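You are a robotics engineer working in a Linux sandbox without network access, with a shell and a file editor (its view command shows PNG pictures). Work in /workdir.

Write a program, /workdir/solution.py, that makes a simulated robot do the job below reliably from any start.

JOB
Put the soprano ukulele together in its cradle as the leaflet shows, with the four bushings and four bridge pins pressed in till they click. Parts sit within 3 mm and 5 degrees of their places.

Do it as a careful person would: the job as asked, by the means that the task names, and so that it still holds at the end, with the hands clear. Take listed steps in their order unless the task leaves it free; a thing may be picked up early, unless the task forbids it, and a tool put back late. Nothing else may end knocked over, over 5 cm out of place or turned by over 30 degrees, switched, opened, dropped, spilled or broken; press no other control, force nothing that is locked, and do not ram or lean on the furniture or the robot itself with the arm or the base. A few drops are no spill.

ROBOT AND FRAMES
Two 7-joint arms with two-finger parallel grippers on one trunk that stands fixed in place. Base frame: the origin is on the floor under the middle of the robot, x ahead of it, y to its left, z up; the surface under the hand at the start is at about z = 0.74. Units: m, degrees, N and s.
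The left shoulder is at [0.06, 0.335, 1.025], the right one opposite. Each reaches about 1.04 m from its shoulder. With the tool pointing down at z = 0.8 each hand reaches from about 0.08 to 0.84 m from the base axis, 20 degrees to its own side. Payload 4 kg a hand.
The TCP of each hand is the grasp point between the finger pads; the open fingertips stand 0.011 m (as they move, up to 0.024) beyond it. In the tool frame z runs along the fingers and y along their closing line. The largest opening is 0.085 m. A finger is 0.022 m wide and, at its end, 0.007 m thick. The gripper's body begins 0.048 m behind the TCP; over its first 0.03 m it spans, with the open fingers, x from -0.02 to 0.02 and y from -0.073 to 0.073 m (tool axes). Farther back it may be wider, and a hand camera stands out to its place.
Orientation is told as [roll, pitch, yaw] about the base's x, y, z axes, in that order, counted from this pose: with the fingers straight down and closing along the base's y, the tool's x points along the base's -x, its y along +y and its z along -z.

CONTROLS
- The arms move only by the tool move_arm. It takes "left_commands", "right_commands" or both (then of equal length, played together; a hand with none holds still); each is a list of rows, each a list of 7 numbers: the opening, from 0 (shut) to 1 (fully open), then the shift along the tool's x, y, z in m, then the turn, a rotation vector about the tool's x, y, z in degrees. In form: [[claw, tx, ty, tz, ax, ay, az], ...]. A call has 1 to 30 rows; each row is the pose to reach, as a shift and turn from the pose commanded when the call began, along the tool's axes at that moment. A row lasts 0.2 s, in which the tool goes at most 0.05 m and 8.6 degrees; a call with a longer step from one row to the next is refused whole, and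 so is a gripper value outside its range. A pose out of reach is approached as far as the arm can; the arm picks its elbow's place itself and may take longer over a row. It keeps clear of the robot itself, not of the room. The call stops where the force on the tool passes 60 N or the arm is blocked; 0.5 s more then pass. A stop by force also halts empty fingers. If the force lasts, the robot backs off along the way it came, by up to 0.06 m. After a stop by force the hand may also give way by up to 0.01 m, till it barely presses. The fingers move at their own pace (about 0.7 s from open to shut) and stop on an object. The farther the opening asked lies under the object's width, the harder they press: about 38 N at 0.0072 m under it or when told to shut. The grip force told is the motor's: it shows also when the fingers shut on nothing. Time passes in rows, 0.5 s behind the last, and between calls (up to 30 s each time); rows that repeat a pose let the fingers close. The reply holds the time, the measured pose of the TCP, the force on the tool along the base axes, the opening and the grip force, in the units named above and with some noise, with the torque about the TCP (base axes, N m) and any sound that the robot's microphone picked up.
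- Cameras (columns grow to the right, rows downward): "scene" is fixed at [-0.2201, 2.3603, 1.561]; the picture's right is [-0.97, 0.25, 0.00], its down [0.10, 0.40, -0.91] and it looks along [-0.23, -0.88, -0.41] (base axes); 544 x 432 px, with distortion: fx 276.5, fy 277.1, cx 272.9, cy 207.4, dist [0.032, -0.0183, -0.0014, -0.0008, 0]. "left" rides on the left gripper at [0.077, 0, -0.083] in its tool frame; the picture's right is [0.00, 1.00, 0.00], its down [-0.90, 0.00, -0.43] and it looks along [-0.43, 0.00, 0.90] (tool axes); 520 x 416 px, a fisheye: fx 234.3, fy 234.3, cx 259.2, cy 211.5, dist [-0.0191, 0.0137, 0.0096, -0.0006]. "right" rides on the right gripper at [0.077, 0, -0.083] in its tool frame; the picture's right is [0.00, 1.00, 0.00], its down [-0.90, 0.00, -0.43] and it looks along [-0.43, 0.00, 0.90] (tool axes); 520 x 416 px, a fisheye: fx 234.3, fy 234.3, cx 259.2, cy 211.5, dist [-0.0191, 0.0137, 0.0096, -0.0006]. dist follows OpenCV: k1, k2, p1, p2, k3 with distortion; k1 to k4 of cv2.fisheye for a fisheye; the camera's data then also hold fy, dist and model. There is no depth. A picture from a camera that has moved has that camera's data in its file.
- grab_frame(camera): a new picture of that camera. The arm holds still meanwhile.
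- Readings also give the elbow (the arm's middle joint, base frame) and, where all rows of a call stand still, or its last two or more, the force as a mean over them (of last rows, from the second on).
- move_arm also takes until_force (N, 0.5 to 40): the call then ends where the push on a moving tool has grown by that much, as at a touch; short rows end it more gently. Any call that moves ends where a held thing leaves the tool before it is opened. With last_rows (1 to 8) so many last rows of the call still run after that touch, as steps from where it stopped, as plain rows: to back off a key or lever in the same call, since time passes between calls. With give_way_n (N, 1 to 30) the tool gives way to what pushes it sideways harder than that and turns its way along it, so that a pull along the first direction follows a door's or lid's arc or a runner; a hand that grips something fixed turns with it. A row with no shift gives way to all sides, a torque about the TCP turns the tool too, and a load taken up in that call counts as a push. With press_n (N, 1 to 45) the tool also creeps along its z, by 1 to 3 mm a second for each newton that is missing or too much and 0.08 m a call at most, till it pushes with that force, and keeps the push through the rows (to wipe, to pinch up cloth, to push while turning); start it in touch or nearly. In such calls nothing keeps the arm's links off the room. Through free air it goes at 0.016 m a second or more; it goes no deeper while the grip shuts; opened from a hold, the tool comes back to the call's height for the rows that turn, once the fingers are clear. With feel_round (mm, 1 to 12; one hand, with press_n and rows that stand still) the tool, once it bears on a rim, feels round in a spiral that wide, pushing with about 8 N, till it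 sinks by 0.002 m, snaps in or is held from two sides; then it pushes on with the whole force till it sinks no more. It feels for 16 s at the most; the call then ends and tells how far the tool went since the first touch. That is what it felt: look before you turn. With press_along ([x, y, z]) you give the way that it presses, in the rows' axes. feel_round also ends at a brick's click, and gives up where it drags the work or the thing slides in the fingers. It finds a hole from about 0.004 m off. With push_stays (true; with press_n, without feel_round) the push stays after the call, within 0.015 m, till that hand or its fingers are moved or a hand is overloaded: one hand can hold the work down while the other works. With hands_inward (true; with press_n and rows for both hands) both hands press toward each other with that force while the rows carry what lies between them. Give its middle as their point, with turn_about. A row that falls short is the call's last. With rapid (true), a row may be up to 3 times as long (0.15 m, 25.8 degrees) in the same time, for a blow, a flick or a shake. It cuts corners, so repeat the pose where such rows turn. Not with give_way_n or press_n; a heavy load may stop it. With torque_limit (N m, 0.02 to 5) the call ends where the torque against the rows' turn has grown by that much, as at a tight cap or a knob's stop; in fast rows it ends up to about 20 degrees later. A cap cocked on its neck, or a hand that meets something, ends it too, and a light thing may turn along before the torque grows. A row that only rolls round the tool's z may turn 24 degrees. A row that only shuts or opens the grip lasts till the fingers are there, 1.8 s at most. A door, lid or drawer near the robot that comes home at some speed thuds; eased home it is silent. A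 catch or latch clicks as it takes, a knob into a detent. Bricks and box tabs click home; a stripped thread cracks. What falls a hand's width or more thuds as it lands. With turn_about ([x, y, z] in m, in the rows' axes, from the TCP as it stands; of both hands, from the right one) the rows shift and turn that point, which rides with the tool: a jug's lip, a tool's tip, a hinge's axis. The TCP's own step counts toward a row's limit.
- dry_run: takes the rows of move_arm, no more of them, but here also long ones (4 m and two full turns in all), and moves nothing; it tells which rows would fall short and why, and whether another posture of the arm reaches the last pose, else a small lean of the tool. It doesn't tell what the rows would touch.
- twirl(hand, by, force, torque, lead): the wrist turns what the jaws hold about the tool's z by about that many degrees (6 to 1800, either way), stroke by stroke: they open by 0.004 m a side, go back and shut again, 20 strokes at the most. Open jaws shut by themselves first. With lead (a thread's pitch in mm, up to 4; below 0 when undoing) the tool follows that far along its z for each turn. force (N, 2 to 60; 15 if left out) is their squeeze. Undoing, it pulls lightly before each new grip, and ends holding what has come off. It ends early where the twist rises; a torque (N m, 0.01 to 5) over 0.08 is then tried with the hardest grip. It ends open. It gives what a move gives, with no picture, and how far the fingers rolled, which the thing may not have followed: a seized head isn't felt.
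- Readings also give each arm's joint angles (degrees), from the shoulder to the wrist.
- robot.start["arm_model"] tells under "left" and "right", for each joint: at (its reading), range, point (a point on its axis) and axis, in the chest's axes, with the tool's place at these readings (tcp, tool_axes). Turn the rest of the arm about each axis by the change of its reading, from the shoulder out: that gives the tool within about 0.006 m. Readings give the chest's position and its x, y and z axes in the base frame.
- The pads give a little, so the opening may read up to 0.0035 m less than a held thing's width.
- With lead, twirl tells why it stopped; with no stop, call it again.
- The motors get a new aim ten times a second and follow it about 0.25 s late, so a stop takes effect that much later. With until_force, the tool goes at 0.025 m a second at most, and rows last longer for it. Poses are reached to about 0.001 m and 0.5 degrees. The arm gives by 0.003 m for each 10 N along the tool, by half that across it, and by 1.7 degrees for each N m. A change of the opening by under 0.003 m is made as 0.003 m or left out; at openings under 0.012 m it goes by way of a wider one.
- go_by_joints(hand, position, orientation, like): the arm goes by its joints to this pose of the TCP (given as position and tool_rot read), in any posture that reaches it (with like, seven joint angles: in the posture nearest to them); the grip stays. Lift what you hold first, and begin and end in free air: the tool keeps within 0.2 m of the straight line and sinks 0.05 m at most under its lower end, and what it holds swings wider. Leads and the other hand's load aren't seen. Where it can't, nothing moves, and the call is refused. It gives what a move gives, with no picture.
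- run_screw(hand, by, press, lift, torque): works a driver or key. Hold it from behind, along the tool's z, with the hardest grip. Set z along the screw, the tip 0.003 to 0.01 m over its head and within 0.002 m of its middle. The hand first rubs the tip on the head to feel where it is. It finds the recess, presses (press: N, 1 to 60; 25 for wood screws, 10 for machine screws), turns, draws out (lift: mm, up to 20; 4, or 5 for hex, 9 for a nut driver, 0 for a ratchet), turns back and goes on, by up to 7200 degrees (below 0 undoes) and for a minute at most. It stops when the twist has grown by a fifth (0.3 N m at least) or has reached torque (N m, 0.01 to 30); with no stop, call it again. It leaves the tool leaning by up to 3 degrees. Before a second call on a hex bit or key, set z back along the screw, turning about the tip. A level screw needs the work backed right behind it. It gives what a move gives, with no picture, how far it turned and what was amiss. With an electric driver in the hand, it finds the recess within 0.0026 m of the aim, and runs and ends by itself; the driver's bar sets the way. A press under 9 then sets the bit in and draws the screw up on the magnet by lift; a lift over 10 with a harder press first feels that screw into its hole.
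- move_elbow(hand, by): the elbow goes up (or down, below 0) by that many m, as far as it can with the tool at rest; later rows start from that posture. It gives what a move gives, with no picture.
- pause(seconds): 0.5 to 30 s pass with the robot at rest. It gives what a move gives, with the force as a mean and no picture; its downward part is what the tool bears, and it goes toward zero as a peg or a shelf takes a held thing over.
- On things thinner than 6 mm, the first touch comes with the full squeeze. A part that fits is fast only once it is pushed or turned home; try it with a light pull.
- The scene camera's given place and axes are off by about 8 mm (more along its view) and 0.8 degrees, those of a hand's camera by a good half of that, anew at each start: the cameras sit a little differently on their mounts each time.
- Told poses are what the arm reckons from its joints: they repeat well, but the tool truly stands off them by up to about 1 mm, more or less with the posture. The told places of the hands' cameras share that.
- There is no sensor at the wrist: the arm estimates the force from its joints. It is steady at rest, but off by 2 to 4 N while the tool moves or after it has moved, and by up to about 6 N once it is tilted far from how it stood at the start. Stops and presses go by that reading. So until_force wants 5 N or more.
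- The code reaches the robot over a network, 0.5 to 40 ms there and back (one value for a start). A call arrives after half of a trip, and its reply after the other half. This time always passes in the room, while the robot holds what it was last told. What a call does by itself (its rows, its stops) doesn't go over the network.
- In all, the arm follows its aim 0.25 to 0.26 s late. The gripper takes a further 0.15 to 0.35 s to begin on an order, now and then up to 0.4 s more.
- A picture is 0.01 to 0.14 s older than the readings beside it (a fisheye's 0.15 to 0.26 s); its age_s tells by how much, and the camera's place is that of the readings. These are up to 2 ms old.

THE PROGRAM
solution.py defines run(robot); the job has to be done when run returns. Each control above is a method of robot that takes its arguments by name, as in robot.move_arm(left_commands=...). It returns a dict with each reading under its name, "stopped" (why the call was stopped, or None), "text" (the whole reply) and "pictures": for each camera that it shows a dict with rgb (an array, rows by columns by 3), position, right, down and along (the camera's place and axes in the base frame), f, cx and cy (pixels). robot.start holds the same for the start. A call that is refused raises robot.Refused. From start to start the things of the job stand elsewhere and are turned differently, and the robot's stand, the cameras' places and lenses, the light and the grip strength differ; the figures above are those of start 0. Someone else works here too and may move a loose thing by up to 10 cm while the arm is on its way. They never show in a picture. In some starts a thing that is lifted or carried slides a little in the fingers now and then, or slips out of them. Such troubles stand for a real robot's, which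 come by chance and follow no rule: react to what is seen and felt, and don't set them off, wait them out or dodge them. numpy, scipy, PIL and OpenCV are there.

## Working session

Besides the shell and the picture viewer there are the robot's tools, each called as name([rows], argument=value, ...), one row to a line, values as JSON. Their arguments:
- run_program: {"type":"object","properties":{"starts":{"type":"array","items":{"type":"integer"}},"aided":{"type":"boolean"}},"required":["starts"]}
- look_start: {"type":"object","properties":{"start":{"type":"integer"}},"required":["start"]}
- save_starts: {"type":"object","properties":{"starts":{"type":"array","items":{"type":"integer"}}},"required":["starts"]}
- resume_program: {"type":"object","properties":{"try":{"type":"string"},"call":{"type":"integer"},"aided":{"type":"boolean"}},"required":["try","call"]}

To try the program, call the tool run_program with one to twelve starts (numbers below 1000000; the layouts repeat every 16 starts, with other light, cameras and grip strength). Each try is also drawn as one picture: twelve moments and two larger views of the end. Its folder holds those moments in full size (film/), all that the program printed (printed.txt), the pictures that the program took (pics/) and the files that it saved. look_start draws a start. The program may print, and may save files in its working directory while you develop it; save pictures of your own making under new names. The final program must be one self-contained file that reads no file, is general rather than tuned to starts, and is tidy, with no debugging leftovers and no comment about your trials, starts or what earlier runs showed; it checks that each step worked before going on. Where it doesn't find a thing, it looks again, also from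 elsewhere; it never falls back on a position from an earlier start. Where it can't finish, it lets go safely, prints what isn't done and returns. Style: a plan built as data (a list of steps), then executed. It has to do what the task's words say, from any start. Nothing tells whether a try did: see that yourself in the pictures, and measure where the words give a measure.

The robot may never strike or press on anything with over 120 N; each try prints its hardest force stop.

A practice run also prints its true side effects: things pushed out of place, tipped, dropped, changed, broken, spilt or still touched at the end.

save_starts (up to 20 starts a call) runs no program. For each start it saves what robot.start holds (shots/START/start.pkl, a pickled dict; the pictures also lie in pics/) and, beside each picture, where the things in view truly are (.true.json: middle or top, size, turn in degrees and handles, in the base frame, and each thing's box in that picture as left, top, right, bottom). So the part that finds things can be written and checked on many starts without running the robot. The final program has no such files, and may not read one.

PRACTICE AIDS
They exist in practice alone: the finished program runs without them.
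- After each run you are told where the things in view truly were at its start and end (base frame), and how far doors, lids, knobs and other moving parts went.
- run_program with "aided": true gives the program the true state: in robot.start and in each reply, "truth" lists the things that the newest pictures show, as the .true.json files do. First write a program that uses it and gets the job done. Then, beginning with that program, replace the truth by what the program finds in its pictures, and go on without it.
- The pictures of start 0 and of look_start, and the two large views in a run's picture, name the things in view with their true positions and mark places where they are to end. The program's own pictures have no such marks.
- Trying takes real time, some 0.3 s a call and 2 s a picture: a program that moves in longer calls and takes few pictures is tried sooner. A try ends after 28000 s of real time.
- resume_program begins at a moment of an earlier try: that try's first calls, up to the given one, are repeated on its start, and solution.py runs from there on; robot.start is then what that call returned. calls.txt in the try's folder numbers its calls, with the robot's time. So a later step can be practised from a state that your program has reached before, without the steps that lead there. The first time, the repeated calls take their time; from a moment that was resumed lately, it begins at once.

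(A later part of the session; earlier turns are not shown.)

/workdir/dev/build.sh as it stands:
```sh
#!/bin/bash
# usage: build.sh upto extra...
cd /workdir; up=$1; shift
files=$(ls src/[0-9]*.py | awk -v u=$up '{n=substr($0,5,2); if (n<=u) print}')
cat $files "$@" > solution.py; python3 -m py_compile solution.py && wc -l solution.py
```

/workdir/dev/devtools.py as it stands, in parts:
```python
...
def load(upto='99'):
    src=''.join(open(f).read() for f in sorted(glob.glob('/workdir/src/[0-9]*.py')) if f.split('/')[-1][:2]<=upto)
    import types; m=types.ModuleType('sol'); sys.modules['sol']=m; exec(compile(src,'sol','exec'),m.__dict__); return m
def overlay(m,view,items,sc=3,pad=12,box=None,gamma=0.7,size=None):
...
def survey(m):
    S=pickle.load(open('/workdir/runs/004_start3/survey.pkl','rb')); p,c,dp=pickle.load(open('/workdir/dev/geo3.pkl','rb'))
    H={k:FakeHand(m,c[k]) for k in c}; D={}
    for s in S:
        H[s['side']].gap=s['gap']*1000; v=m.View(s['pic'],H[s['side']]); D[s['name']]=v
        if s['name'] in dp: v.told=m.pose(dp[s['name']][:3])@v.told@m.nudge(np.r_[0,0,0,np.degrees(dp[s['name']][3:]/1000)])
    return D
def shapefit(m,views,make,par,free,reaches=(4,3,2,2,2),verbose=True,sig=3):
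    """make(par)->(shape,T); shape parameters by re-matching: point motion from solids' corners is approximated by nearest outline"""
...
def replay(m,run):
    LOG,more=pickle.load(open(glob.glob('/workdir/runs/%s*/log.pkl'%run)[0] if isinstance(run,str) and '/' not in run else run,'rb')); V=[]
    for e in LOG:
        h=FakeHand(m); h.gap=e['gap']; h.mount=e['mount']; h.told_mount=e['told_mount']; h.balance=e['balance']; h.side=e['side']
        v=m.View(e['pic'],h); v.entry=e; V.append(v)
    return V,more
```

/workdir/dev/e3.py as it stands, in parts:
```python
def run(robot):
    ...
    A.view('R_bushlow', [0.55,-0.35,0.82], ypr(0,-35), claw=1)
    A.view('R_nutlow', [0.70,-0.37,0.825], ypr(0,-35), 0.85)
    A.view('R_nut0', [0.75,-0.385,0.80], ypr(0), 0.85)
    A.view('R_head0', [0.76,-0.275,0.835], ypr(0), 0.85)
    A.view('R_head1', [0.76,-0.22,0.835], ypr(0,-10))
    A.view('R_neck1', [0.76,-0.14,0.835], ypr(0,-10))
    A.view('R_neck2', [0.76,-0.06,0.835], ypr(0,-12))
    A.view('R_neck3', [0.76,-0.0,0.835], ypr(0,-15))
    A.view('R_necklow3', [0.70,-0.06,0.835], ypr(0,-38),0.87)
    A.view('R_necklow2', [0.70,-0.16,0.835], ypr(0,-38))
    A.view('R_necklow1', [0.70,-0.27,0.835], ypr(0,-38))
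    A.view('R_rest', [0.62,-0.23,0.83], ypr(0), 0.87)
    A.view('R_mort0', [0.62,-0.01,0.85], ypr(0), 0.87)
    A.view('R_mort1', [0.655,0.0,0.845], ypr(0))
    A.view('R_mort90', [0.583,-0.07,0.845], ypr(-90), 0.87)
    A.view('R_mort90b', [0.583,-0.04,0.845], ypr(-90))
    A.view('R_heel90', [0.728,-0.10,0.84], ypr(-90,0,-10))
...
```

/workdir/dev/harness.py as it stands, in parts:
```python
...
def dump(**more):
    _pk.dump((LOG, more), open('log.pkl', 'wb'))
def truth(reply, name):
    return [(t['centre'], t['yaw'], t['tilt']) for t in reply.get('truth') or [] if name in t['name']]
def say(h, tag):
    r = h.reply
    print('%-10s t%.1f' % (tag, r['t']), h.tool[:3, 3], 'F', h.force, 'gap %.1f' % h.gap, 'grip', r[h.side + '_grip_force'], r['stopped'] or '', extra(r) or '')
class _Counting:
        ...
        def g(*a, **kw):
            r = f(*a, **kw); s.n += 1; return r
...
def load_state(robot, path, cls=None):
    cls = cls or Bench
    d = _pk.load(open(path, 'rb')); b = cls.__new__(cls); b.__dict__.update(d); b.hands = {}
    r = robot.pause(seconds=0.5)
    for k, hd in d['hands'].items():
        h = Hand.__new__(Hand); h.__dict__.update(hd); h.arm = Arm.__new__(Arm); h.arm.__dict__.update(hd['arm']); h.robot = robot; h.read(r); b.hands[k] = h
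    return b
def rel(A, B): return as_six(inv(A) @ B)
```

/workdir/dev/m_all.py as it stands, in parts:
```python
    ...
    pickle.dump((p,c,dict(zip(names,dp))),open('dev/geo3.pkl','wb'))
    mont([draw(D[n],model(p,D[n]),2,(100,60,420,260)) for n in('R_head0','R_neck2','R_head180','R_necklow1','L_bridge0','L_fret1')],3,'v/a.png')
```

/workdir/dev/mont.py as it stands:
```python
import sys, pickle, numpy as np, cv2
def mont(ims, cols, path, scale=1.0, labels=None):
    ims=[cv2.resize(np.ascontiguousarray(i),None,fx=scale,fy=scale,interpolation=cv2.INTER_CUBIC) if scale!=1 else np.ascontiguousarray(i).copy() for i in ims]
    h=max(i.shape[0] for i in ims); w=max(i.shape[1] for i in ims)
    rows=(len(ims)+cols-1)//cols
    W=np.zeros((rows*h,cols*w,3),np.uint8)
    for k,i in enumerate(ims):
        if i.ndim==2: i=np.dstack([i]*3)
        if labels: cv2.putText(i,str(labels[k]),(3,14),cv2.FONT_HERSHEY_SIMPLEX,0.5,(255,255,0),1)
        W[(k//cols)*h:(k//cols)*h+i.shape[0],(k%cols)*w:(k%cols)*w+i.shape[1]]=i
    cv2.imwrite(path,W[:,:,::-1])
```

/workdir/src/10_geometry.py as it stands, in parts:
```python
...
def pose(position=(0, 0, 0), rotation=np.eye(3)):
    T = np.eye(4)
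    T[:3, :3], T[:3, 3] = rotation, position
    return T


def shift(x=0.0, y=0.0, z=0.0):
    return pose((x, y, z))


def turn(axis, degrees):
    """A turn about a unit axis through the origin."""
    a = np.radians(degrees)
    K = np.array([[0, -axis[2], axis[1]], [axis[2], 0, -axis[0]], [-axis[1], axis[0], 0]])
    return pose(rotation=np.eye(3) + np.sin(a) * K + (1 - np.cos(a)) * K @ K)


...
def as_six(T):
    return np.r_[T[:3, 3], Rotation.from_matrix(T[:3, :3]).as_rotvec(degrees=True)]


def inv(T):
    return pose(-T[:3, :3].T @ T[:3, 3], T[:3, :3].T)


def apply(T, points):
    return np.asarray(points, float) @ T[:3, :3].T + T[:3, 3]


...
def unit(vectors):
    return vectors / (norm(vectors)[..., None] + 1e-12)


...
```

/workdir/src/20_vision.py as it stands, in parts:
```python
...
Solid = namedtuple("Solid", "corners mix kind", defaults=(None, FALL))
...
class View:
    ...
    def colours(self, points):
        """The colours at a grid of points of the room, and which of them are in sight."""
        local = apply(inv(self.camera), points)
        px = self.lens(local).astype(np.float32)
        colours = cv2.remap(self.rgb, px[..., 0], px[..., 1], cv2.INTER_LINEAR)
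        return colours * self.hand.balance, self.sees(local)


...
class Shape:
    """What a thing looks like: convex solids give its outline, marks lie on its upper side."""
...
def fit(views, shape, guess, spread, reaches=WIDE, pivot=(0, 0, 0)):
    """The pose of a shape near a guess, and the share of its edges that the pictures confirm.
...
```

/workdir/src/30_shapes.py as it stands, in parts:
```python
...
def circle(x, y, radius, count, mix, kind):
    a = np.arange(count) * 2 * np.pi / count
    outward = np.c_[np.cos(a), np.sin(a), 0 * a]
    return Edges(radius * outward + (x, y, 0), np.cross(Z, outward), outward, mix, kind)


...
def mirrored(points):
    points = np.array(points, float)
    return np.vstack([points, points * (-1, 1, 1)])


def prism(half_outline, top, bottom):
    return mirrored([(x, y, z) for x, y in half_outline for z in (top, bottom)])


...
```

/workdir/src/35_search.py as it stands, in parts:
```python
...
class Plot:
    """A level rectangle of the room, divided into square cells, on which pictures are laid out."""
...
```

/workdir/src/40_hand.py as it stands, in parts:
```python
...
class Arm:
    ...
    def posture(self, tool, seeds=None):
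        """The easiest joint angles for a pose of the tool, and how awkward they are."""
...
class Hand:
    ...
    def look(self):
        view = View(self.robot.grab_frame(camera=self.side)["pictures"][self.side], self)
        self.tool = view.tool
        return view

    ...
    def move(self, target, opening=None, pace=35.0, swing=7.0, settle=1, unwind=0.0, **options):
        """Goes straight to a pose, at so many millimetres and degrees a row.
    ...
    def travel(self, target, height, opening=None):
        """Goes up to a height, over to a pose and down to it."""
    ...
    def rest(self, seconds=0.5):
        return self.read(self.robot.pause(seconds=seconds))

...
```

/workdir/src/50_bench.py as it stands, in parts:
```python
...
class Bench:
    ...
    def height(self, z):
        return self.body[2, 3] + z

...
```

View /workdir/v/a.png

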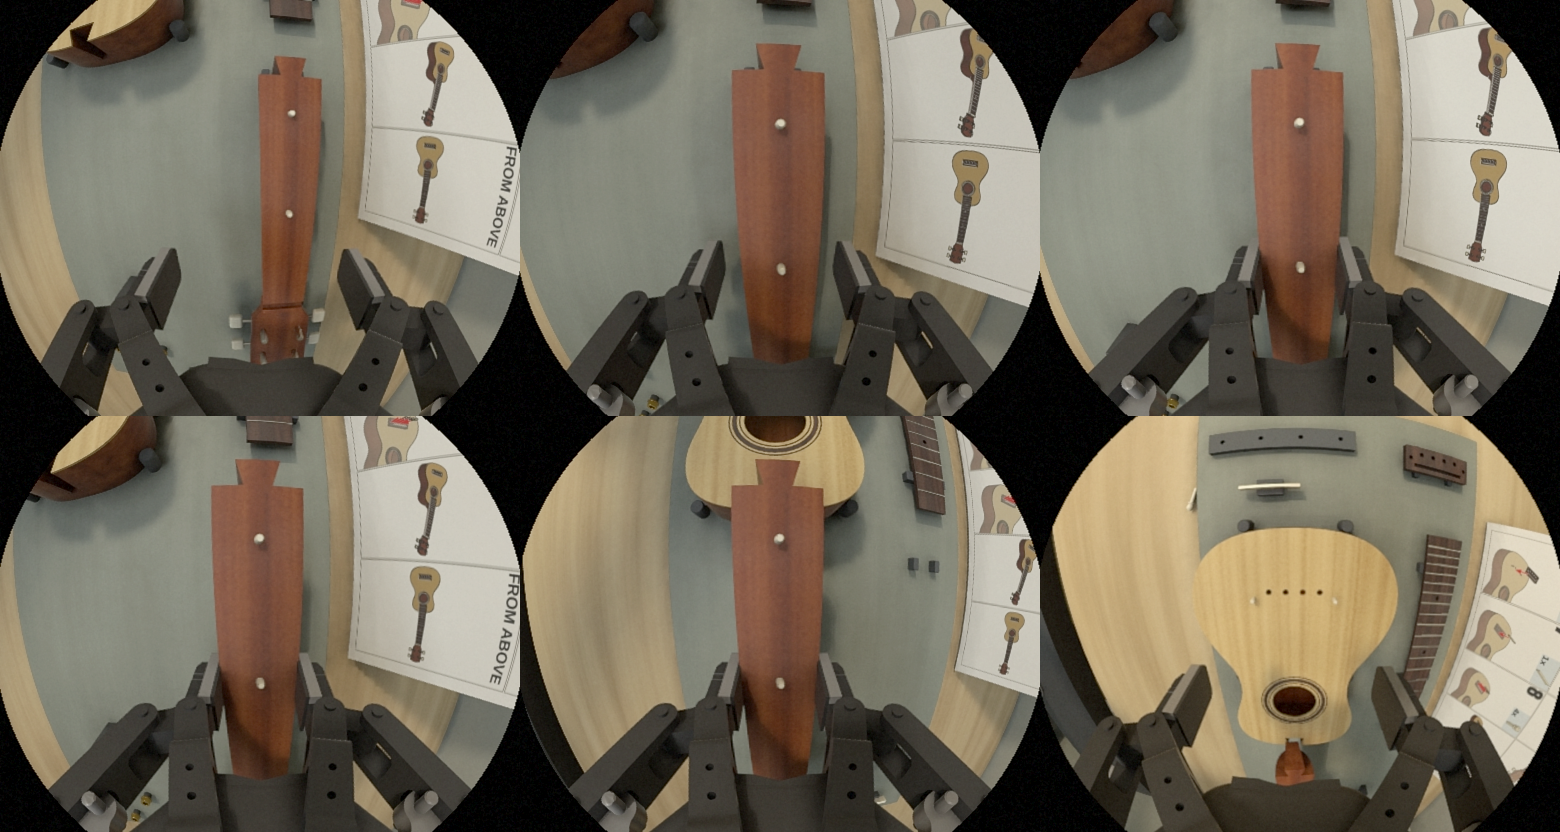

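```bash
cd /workdir && cat > dev/t.py <<'EOF'
import sys,time; sys.path.insert(0,'dev')
from devtools import *
m=load('50'); V,more=replay(m,'007'); B=more['body']
neck=B@m.shift(145,-107.7,-15.4)
print([round(v.gap) for v in V])
ims=[]
for k in (8,9,10,11):
    f=m.fit([V[k]],m.NECK,neck,[3,3,3,3,8,3],pivot=(0,-95,-3)); g=m.fit([V[k]],m.NECK,neck,[3,3,3,0,0,1],pivot=(0,-95,-3))
    print(k,m.as_six(m.inv(neck)@f.pose),f.score,m.as_six(m.inv(neck)@g.pose),g.score)
    if k==10: ims+=[overlay(m,V[k],[(m.NECK,T),(m.DOWELS,T)],box=(195,30,325,200),sc=5) for T in (f.pose,g.pose)]
mont(ims,2,'v/a.png',1.0)
EOF
python3 dev/t.py
```

```text
[85, 85, 85, 85, 85, 85, 85, 85, 85, 85, 60, 38, 38, 38, 85]
8 [ 0.71  0.13 -0.47 -0.49  0.5  -0.18] 0.8481630492373328 [ 0.54 -0.84  0.8   0.    0.   -0.13] 0.8395448270804154
9 [ 0.58 -0.1  -1.2  -0.18  0.85 -0.07] 0.8687166509535349 [ 0.46 -0.22 -0.96  0.    0.   -0.04] 0.8776439269638562
10 [ 0.09 -1.22  0.9  -0.25 -5.35 -0.05] 0.7991443208721732 [ 0.3  -1.83  1.69  0.    0.   -0.02] 0.7380846625100363
11 [-0.2  -0.61  0.07 -0.19 -5.14 -0.05] 0.7903726219994727 [ 0.03 -1.28  0.86  0.    0.   -0.04] 0.7170327865014277
```

View /workdir/v/a.png

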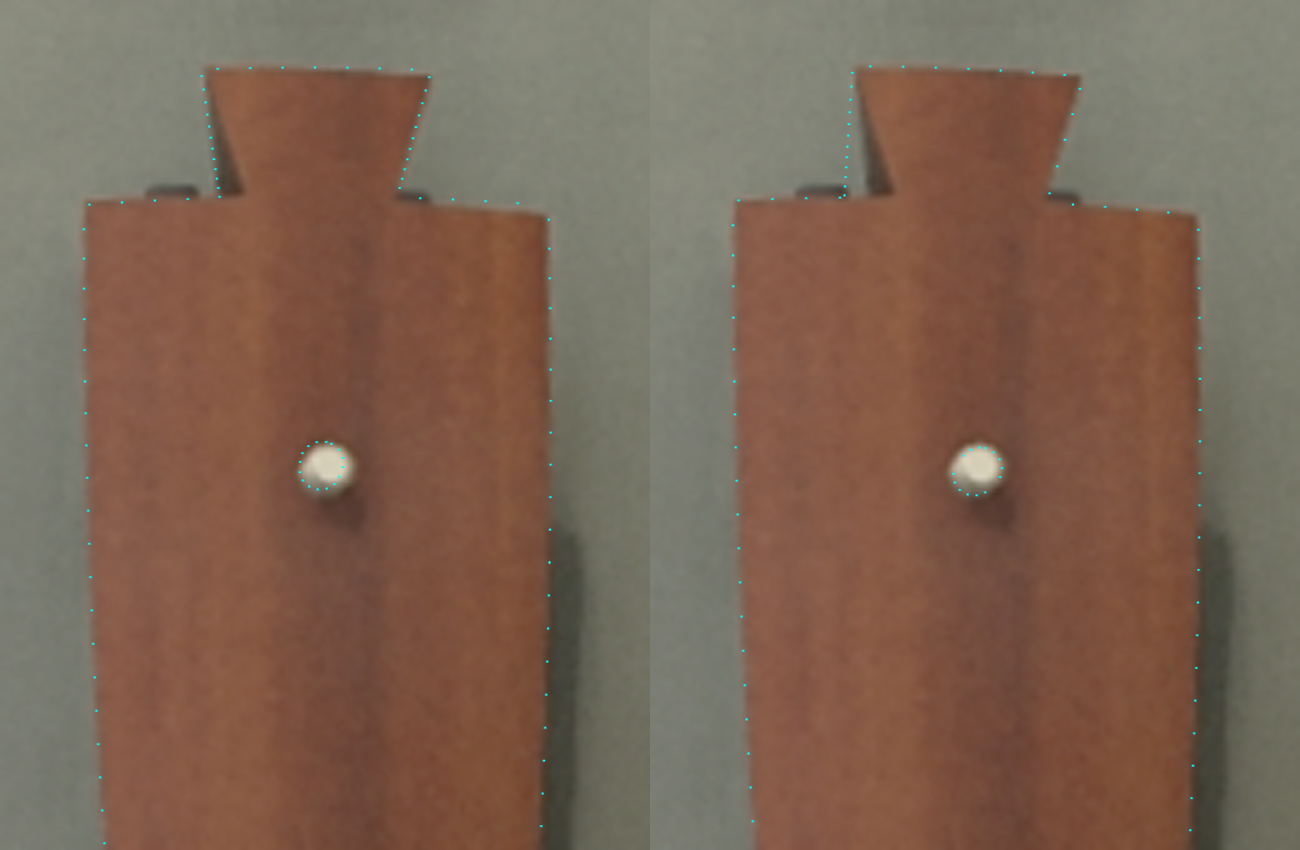

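```bash
cd /workdir && cat >> dev/harness.py <<'EOF'
def aim(hand, eye, target, up=Z, rise=15):
    """tool pose whose camera is at eye, target `rise` deg above the optical axis; image-down roughly along `up`"""
    a = unit(np.array(target, float) - eye); r = unit(np.cross(up, a)); d = np.cross(a, r)
    C = pose(eye, np.c_[r, d, a]) @ turn(X, -rise)
    return C @ inv(hand.mount)
EOF
cat > dev/e7.py <<'EOF'
def run(robot):
    b = load_state(robot, '/workdir/runs/007_start14/hover.pkl'); R, L = b.hands['right'], b.hands['left']
    try:
        R.move(shift(z=30) @ R.tool); R.rest(); R.look()
        tgt = apply(b.body, (0, -70, 50))
        for eye in ((0, 75, 130), (-90, 50, 110), (-130, -10, 100)):
            T = aim(L, apply(b.body, eye), tgt, up=-Z, rise=5); print(rel(b.body, T), L.arm.posture(T))
            L.travel(T, b.height(60)); L.rest(); say(L, 'L'); L.look()
        print(truth(L.reply, 'neck'))
    finally:
        dump(body=b.body, neck=R.tool @ b.held)
EOF
dev/build.sh 50 dev/harness.py dev/e7.py
```

```text
796 solution.py
```

resume_program(try="007_start14", call=64, aided=true)

```text
start 14: the program crashed; ended at 107 s after 11 calls; force stops 0; side effects: kit neck is still touched; picture: runs/008_start14/film.png
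truly, at the start (base frame, m): ukulele neck middle [0.778, -0.125, 0.779], turned -90.0 degrees; fretboard middle [0.785, 0.171, 0.765], turned -90.0 degrees; bone nut middle [0.775, -0.315, 0.766], turned -90.0 degrees; bridge middle [0.77, 0.35, 0.765], turned -90.0 degrees; bone saddle middle [0.61, 0.31, 0.766], turned -90.0 degrees; bridge pin middle [0.541, 0.429, 0.743], turned -96.0 degrees; bridge pin middle [0.526, 0.309, 0.743], turned 159.0 degrees; tuner bushing middle [0.58, -0.28, 0.764], turned -90.0 degrees; tuner bushing middle [0.61, -0.325, 0.764], turned -90.0 degrees; tuner bushing middle [0.64, -0.28, 0.764], turned -90.0 degrees; tuner bushing middle [0.67, -0.325, 0.764], turned -90.0 degrees; soprano ukulele body middle [0.633, 0.155, 0.784], turned -90.0 degrees; ukulele workboard middle [0.685, 0.02, 0.767], turned -90.0 degrees
truly, at the end (base frame, m): ukulele neck middle [0.632, -0.09, 0.868], turned -90.0 degrees; fretboard middle [0.785, 0.171, 0.765], turned -90.0 degrees; bone nut middle [0.775, -0.315, 0.766], turned -90.0 degrees; bridge middle [0.77, 0.35, 0.765], turned -90.0 degrees; soprano ukulele body middle [0.633, 0.156, 0.784], turned -90.0 degrees; ukulele workboard middle [0.685, 0.02, 0.767], turned -90.0 degrees; ukulele leaflet middle [0.958, 0.097, 0.873], turned -91.0 degrees; packing board middle [0.575, 0.02, 0.441], turned -90.0 degrees
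[  4.36   5.74  45.94  75.74 -75.98  65.58] (array([-33.92,  86.65, -56.41,  71.45, -24.96,  57.39, 121.09]), np.float64(0.8247765740503171))
L          t101.1 [637.26 116.54 853.41] F [ 0.7 -0.3  0. ] gap 85.3 grip 0.0  
[-39.05 -10.67  35.12  97.27 -48.78  94.83] (array([-51.93, 115.01, -75.04, 116.77,  26.28, -15.66,  92.75]), np.float64(29.87440201302096))
Traceback (most recent call last):
  File "solution.py", line 793, in run
    L.travel(T, b.height(60)); L.rest(); say(L, 'L'); L.look()
    ~~~~~~~~^^^^^^^^^^^^^^^^^
  File "solution.py", line 624, in travel
    raise Trouble(f"the {self.side} hand did not get where it was sent")
<run_path>.Trouble: the left hand did not get where it was sent
```

```bash
cd /workdir && ls runs/008_start14 runs/008_start14/pics; cat runs/008_start14/calls.txt | tail -12 | cut -c1-200; cat > dev/t.py <<'EOF'
import sys,time; sys.path.insert(0,'dev')
from devtools import *
m=load('50'); V,more=replay(m,'008')
mont([overlay(m,v,[(m.NECK,more['neck'])],box=(0,0,519,415),sc=2) for v in V[1:]]+[cv2.resize(cv2.imread(sorted(glob.glob('runs/008_start14/film/*'))[-1])[:,:,::-1],None,fx=0.8,fy=0.8)],2,'v/a.png',1.0)
EOF
python3 dev/t.py
```

```text
runs/008_start14:
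calls.txt
film
film.png
log.pkl
pics
printed.txt
solution.py

runs/008_start14/pics:
079_left.json
079_left.png
084_right.json
084_right.png
089_left.json
089_left.png
64 89.3 s grab_frame
65 90.3 s pause
66 91.2 s move_arm
67 92.2 s pause
68 92.3 s grab_frame
69 99.2 s move_arm
70 100.1 s move_arm
71 101.1 s pause
72 101.1 s grab_frame
73 102.2 s move_arm
74 105.8 s move_arm
75 106.9 s move_arm
```

View /workdir/v/a.png

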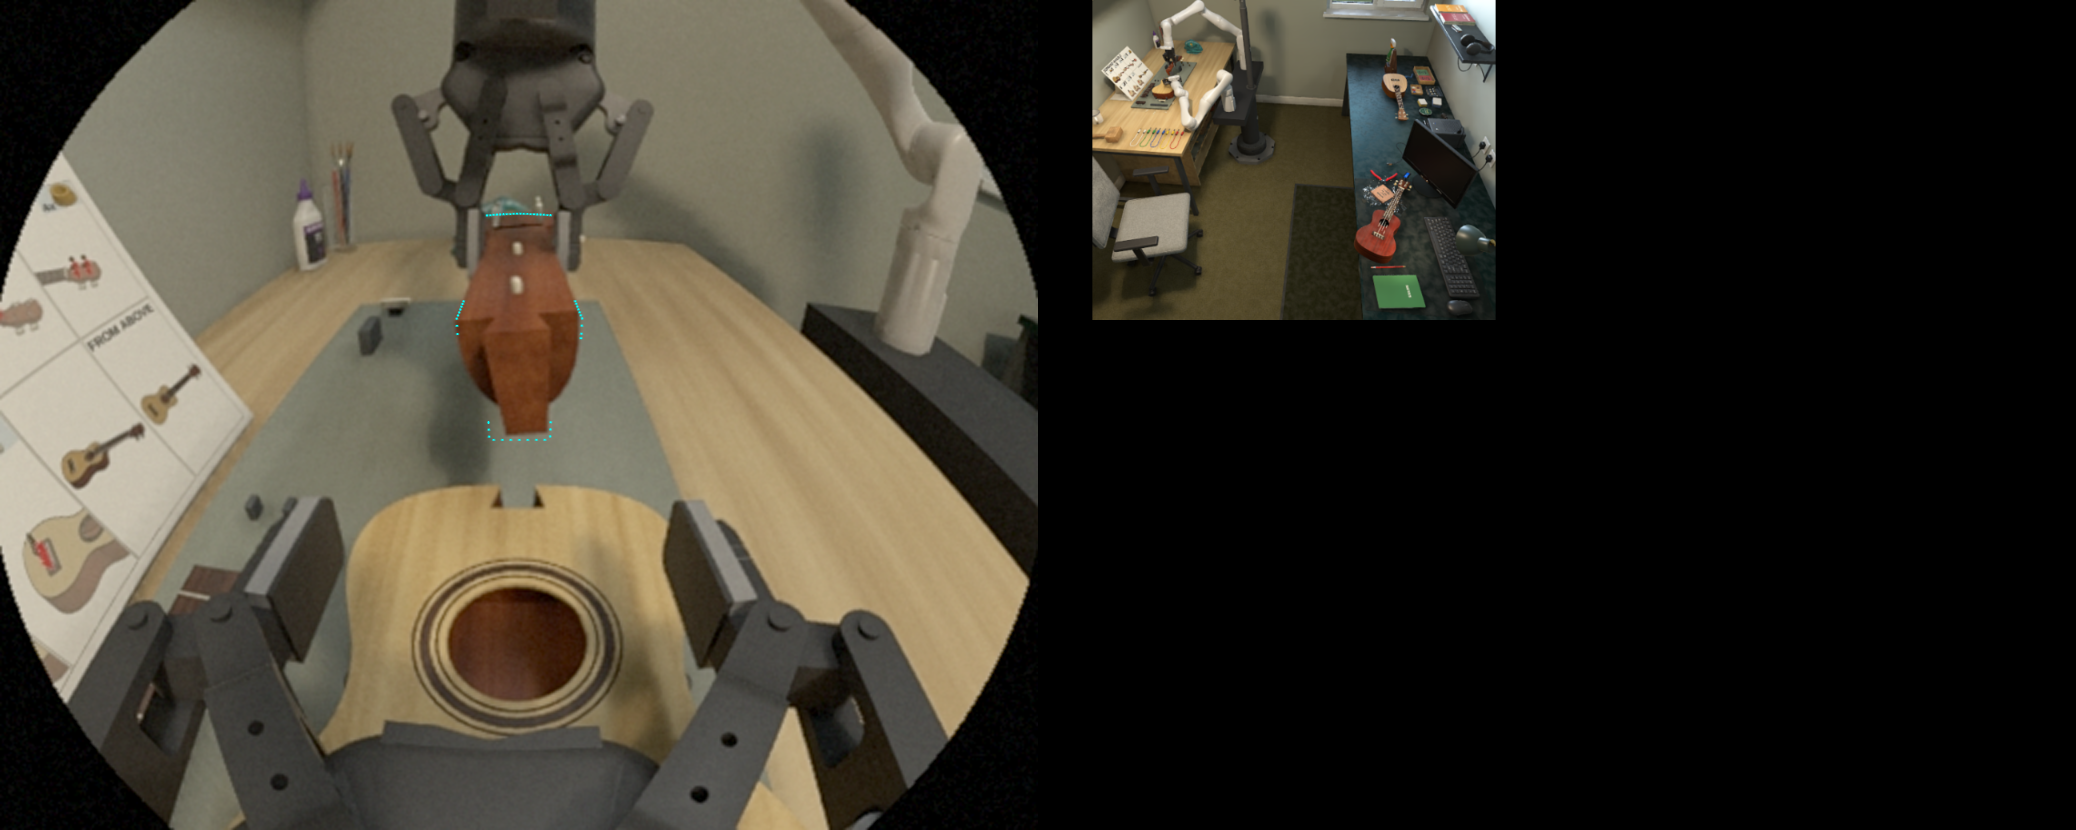

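```bash
cd /workdir && cat > dev/t.py <<'EOF'
import sys,time; sys.path.insert(0,'dev')
from devtools import *
m=load('50'); V,more=replay(m,'008'); N=more['neck']@m.shift(0,-95,-3)@m.turn(m.Y,5.0)@m.shift(0,95,3)
top=m.Shape([m.Solid(m.mirrored([(21.2,0,0),(17.25,-172.2,0),(21.2,0,-5),(17.25,-172.2,-5)]),m.WOOD),m.Solid(m.mirrored([(6.9,0,0),(10.7,14.05,0),(4,0,-40),(7.8,14.05,-40)]),m.WOOD)],spacing=2)
f=m.fit(V,top,N,[2,2,2,1,2,1],pivot=(0,0,0)); print(m.as_six(m.inv(N)@f.pose),f.score, m.as_six(m.inv(more['body'])@f.pose)); N=f.pose
ims=[]
for y in (0,14.05):
    p=m.Plot(N@m.shift(y=y)@m.turn(m.X,-90),(-30,30),(-10,50),0.1); c,seen=V[1].colours(p.points); im=(255*(c/255).clip(0,1)**0.6).astype(np.uint8)
    for a in range(0,600,50):
        for b in range(0,600,50): cv2.circle(im,(a,b),1 if (a-300)%100 or b%100 else 2,(0,255,255),-1)
    ims.append(im)
D=survey(m); N0=m.shift(583,60.6,808.2)@m.shift(145,-107.7,-15.4)
mont(ims,2,'v/a.png',1.0)
ims=[overlay(m,D[k],[(m.NECK,N0)],size=600) for k in ('R_neck1','R_neck3','R_necklow3','R_necklow1')]
mont(ims,2,'v/b.png',1.0)
EOF
python3 dev/t.py
```

```text
[ 0.14 -1.01  1.73  0.81 -0.08 -0.1 ] 0.6263327654208805 [  0.44 -73.88  74.36   0.6    5.02  -0.08]
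```

View /workdir/v/a.png

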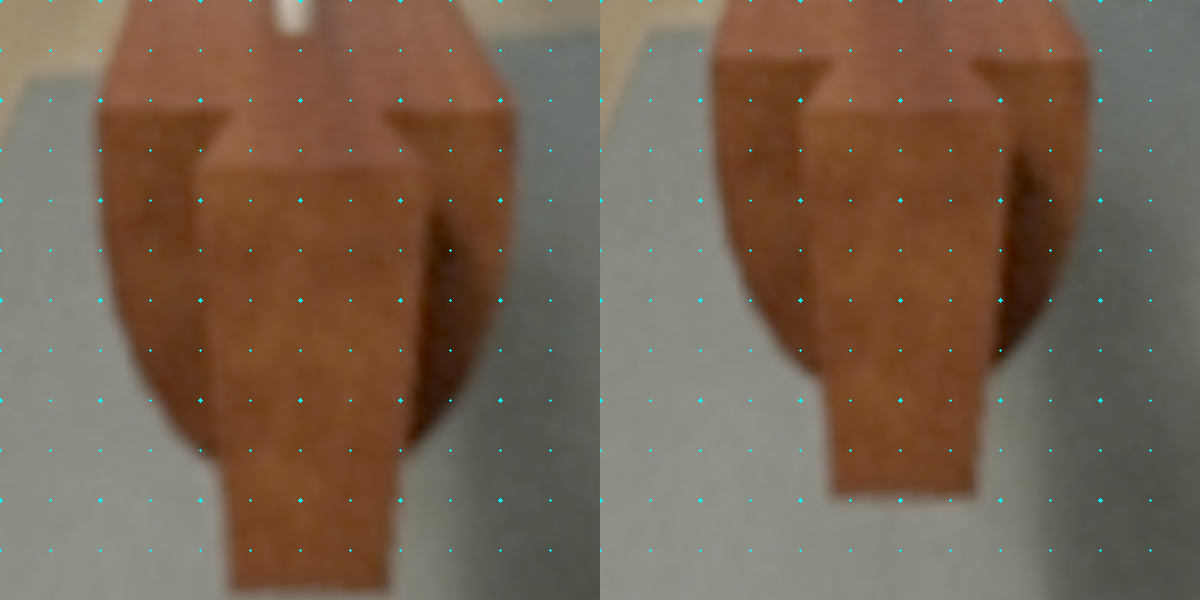

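View /workdir/v/b.png

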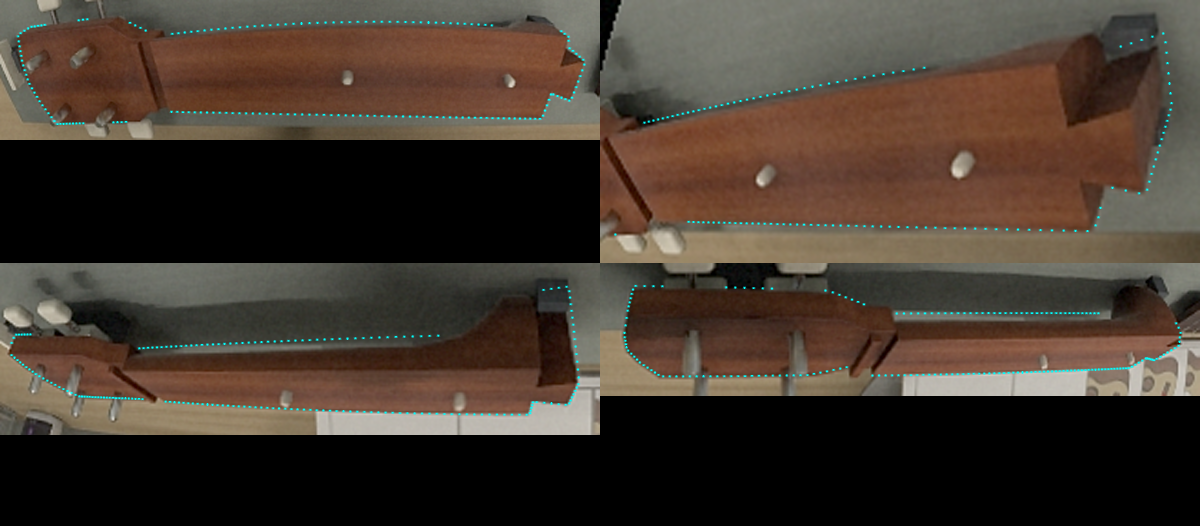

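```bash
cd /workdir && cat > dev/t.py <<'EOF'
import sys,time; sys.path.insert(0,'dev')
from devtools import *
m=load('50'); D=survey(m); B=m.shift(583,60.6,808.2)
def section(y,w,d): return [(w*np.cos(a),y,-d*np.sin(a)) for a in np.radians([0,15,30,45,60,75,90])]
def make(p):
    S=[m.Solid(m.mirrored(section(0,p['w0'],p['d0'])+section(p['yn'],p['w1'],p['d1'])),m.WOOD),
       m.Solid(m.mirrored([(p['a0'],0,0),(p['b0'],p['l0'],0),(p['a1'],0,-p['dd']),(p['b1'],p['l1'],-p['dd'])]),m.WOOD),
       m.Solid(m.mirrored(section(0,p['w0'],p['dh'])+section(p['yh'],p['w0']-0.2,p['dh'])+section(p['yg'],20.3,p['d0']))),
       m.Solid(m.prism([(17.3,-172.2),(17.3,-182)],0,-14)),
       m.Solid(m.prism([(p['h0'],p['g0']),(p['h1'],p['g1']),(p['h2'],p['g2']),(13,p['g3']),(0,p['g4'])],p['zt'],p['zb']),m.WOOD)]
    return m.Shape(S+m.NECK_KEYS,spacing=1.5), B@m.shift(p['x'],p['y'],p['z'])@m.turn(m.X,p['rx'])
par=dict(w0=21.2,d0=17,yn=-172.2,w1=17.25,d1=14,a0=6.9,b0=10.7,l0=14.05,a1=3.5,b1=7.3,l1=14,dd=39,dh=39,yh=-10,yg=-38,h0=17.3,g0=-183,h1=26.1,g1=-198,h2=28.8,g2=-262.6,g3=-268.5,g4=-270.8,zt=-3.9,zb=-14,x=145,y=-107.7,z=-15.4,rx=0)
names=['R_head0','R_head1','R_neck1','R_neck2','R_neck3','R_necklow3','R_necklow2','R_necklow1','R_rest','R_heel90','R_heel90low','R_neck90','R_head90','R_head180']
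views=[D[k] for k in names]
par=shapefit(m,views,make,par,['w0','d0','w1','d1','a0','b0','l0','a1','b1','l1','h1','g1','h2','g2','g3','g4','zt','zb','x','y','z'],reaches=(4,3,3,2,2,2))
sh,T=make(par)
ims=[overlay(m,D[k],[(sh,T)],size=700) for k in ('R_neck1','R_neck3','R_necklow3','R_necklow1','R_heel90','R_head90')]
mont(ims[:4],2,'v/b.png',1.0)
for k in names:
    f=m.fit([D[k]],sh,T,[2,2,2,2,4,2],pivot=(0,-95,0)); print(k,m.as_six(m.inv(T)@f.pose),round(f.score,2))
EOF
python3 dev/t.py
```

```text
w0=21.25(0.03) d0=16.73(0.13) w1=17.34(0.03) d1=13.47(0.10) a0=6.42(0.14) b0=10.65(0.10) l0=13.93(0.08) a1=3.89(0.27) b1=7.43(0.18) l1=12.53(0.11) h1=25.77(0.07) g1=-194.46(0.21) h2=28.65(0.05) g2=-262.58(0.11) g3=-268.39(0.10) g4=-270.60(0.12) zt=-3.04(0.05) zb=-12.99(0.09) x=144.76(0.02) y=-108.06(0.07) z=-15.19(0.03) n 4374 score 0.80
R_head0 [-0.4  -0.2   0.5   0.12  0.33  0.13] 0.92
R_head1 [-0.21 -0.08  0.14  0.08  0.22  0.11] 0.85
R_neck1 [ 0.15  0.19 -0.35 -0.06  0.22  0.04] 0.92
R_neck2 [ 0.28  0.1  -0.47  0.04  0.52  0.14] 0.89
R_neck3 [ 0.74 -0.44 -0.57  0.8   0.77  0.76] 0.93
R_necklow3 [-1.42 -0.35  0.56  0.16  0.39  0.61] 0.92
R_necklow2 [ 0.18  0.43 -0.2  -0.06 -0.25 -0.04] 0.93
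R_necklow1 [-0.17  0.23 -0.12 -0.08  0.13 -0.14] 0.89
R_rest [ 1.69  1.09  0.07 -0.81  1.77 -1.48] 0.81
R_heel90 [-0.25 -0.16  1.33  0.29  1.25  0.08] 0.86
R_heel90low [0.08 0.17 1.37 0.25 1.02 0.06] 0.87
R_neck90 [ 0.57  0.05  4.19  0.83  0.33 -0.09] 0.71
R_head90 [ 0.47  0.38  4.94  0.92  0.35 -0.07] 0.73
R_head180 [-0.21 -0.04 -0.25 -0.04  0.46  0.07] 0.65
```

View /workdir/v/b.png

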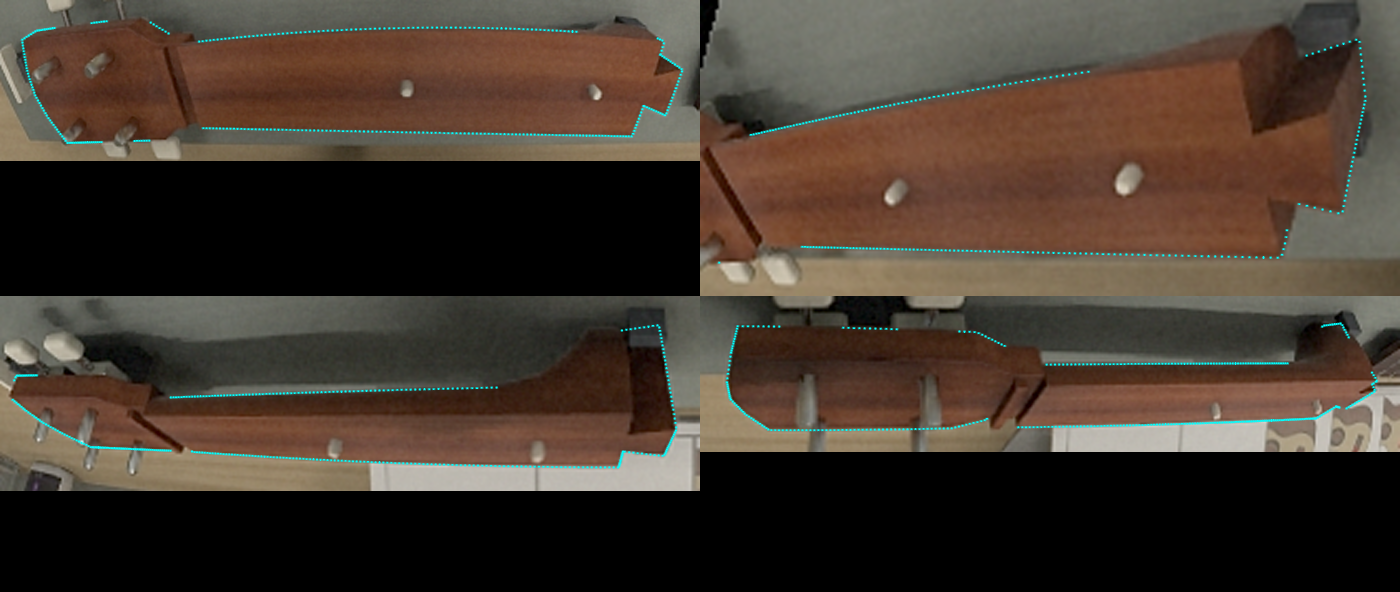

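```bash
cd /workdir && cat >> dev/t.py <<'EOF'
mont([overlay(m,D[k],[(sh,T)],size=900) for k in ('R_neck90','R_head90','R_head180')],3,'v/b.png',1.0)
EOF
python3 dev/t.py >/dev/null
```

```text
(no output)
```

View /workdir/v/b.png

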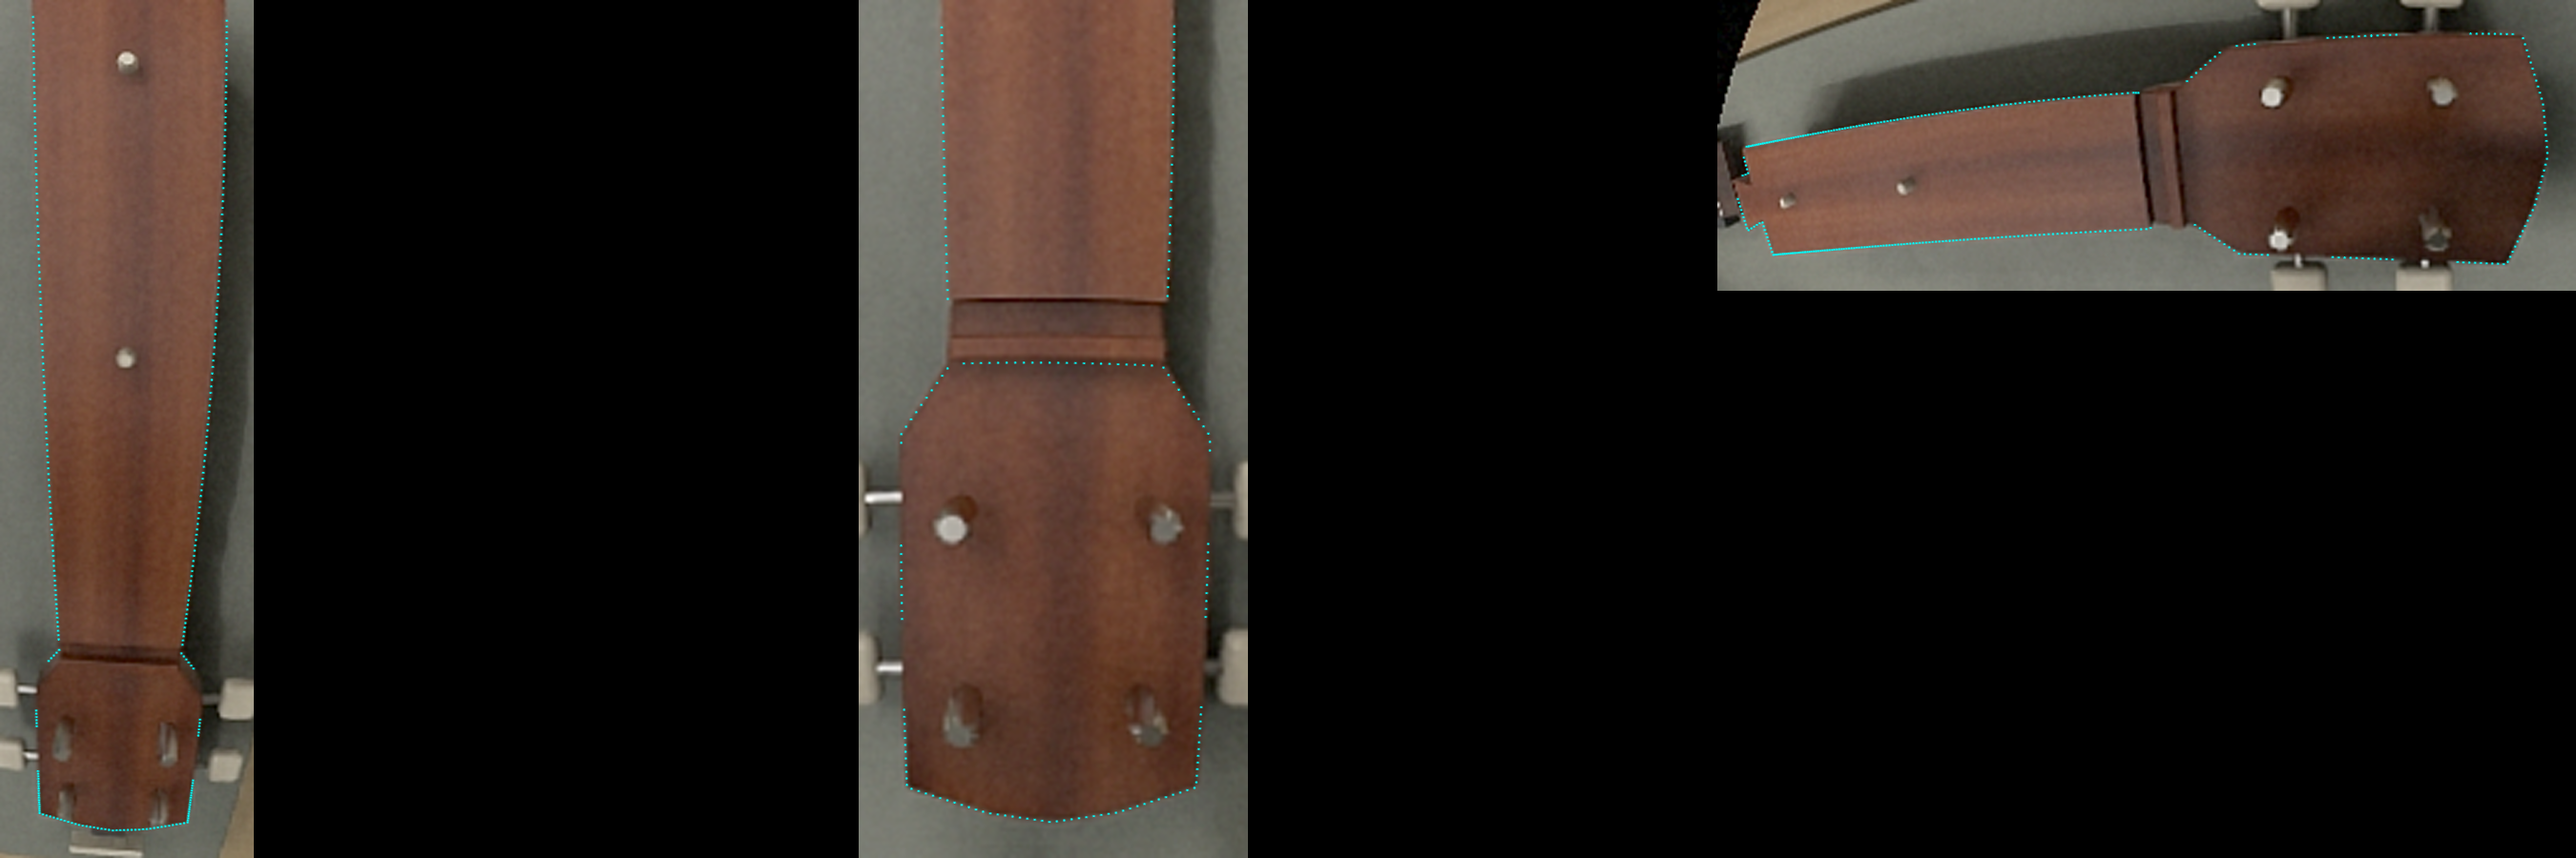

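```bash
cd /workdir && cat > dev/t.py <<'EOF'
import sys,time; sys.path.insert(0,'dev')
from devtools import *
m=load('50'); D=survey(m); B=m.shift(583,60.6,808.2)
def section(y,w,d): return [(w*np.cos(a),y,-d*np.sin(a)) for a in np.radians([0,15,30,45,60,75,90])]
def make(p):
    S=[m.Solid(m.mirrored(section(0,p['w0'],p['d0'])+section(p['yn'],p['w1'],p['d1'])),W),
       m.Solid(m.mirrored([(p['a0'],0,0),(p['b0'],p['l0'],0),(p['a1'],0,-p['dd']),(p['b1'],p['l1'],-p['dd'])]),W),
       m.Solid(m.mirrored(section(0,p['w0'],p['dh'])+section(p['yh'],p['w0']-0.2,p['dh'])+section(p['yg'],20.3,p['d0']))),
       m.Solid(m.prism([(17.3,-171),(17.3,-184)],0,-14)),
       m.Solid(m.prism([(p['h0'],p['g0']),(p['h1'],p['g1']),(p['h2'],p['g2']),(13,p['g3']),(0,p['g4'])],p['zt'],p['zb']),W)]
    return m.Shape(S+m.NECK_KEYS,spacing=1.5), B@m.shift(p['x'],p['y'],p['z'])@m.turn(m.X,p['rx'])
names=['R_head0','R_head1','R_neck1','R_neck2','R_neck3','R_necklow3','R_necklow2','R_necklow1','R_heel90','R_heel90low','R_neck90','R_head90','R_head180']
views=[D[k] for k in names]
for W in [(0.7,-1,0),(0.85,-1,0),(1,-1,0),(0.8,-0.6,-0.4)]:
    par=dict(w0=21.2,d0=17,yn=-172.2,w1=17.25,d1=14,a0=6.9,b0=10.7,l0=14.05,a1=3.5,b1=7.3,l1=13,dd=39,dh=39,yh=-10,yg=-38,h0=17.3,g0=-183,h1=26.1,g1=-195,h2=28.8,g2=-262.6,g3=-268.5,g4=-270.8,zt=-3.,zb=-13,x=145,y=-107.7,z=-15.4,rx=0)
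    print(W); par=shapefit(m,views,make,par,['w0','d0','w1','d1','a0','b0','l0','a1','b1','l1','h1','g1','h2','g2','g3','g4','zt','zb','x','y','z'],reaches=(3,2,2,2))
    sh,T=make(par)
    E=np.array([m.as_six(m.inv(T)@m.fit([D[k]],sh,T,[2,2,2,2,4,2],pivot=(0,-95,0)).pose) for k in names]); print(np.sqrt((E**2).mean(0)),E[:,2])
EOF
python3 dev/t.py
```

```text
(0.7, -1, 0)
w0=21.18(0.03) d0=16.75(0.13) w1=17.36(0.03) d1=13.49(0.10) a0=6.40(0.14) b0=10.62(0.09) l0=13.94(0.08) a1=3.84(0.29) b1=7.63(0.20) l1=12.52(0.11) h1=25.75(0.07) g1=-194.44(0.21) h2=28.66(0.05) g2=-262.58(0.11) g3=-268.40(0.10) g4=-270.62(0.12) zt=-3.08(0.05) zb=-12.99(0.09) x=144.78(0.01) y=-108.07(0.07) z=-15.20(0.03) n 4097 score 0.86
[0.44 0.25 1.05 0.27 0.8  0.24] [ 0.58  0.16 -0.42 -0.62 -0.64  0.43 -0.17 -0.1   1.44  1.28  2.51  1.6  -0.52]
(0.85, -1, 0)
w0=21.08(0.03) d0=16.93(0.14) w1=17.29(0.02) d1=13.50(0.10) a0=6.39(0.14) b0=10.59(0.09) l0=13.94(0.08) a1=3.77(0.33) b1=7.66(0.21) l1=12.53(0.11) h1=25.73(0.07) g1=-194.47(0.19) h2=28.63(0.05) g2=-262.52(0.11) g3=-268.35(0.09) g4=-270.57(0.12) zt=-3.17(0.05) zb=-13.07(0.08) x=144.74(0.01) y=-108.10(0.06) z=-15.11(0.03) n 4102 score 0.91
[0.34 0.24 0.78 0.16 0.5  0.15] [ 0.49  0.13 -0.44 -0.59 -0.86  0.01 -0.23 -0.15  1.63  1.69  0.87 -0.12 -0.  ]
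(1, -1, 0)
w0=21.02(0.03) d0=17.05(0.15) w1=17.28(0.02) d1=13.29(0.10) a0=6.45(0.14) b0=10.47(0.07) l0=13.94(0.09) a1=3.70(0.41) b1=7.74(0.27) l1=12.47(0.11) h1=25.78(0.07) g1=-194.52(0.20) h2=28.60(0.05) g2=-262.46(0.12) g3=-268.37(0.10) g4=-270.63(0.13) zt=-3.28(0.06) zb=-13.06(0.08) x=144.74(0.01) y=-108.11(0.07) z=-15.10(0.03) n 4101 score 0.87
[0.43 0.25 0.85 0.17 0.54 0.08] [ 0.46  0.14 -0.58 -0.43 -1.21 -0.19 -0.2   0.01  1.8   1.63  0.99 -0.24 -0.15]
(0.8, -0.6, -0.4)
w0=21.06(0.03) d0=16.89(0.13) w1=17.29(0.02) d1=13.49(0.10) a0=6.38(0.14) b0=10.59(0.09) l0=13.95(0.08) a1=3.88(0.34) b1=7.61(0.21) l1=12.56(0.11) h1=25.73(0.07) g1=-194.45(0.19) h2=28.64(0.05) g2=-262.53(0.11) g3=-268.34(0.10) g4=-270.59(0.12) zt=-3.17(0.05) zb=-13.06(0.08) x=144.74(0.01) y=-108.11(0.07) z=-15.12(0.03) n 4099 score 0.91
[0.39 0.25 0.82 0.17 0.49 0.15] [ 0.49  0.04 -0.46 -0.67 -1.06  0.11 -0.23 -0.14  1.64  1.67  1.02 -0.16 -0.1 ]
```

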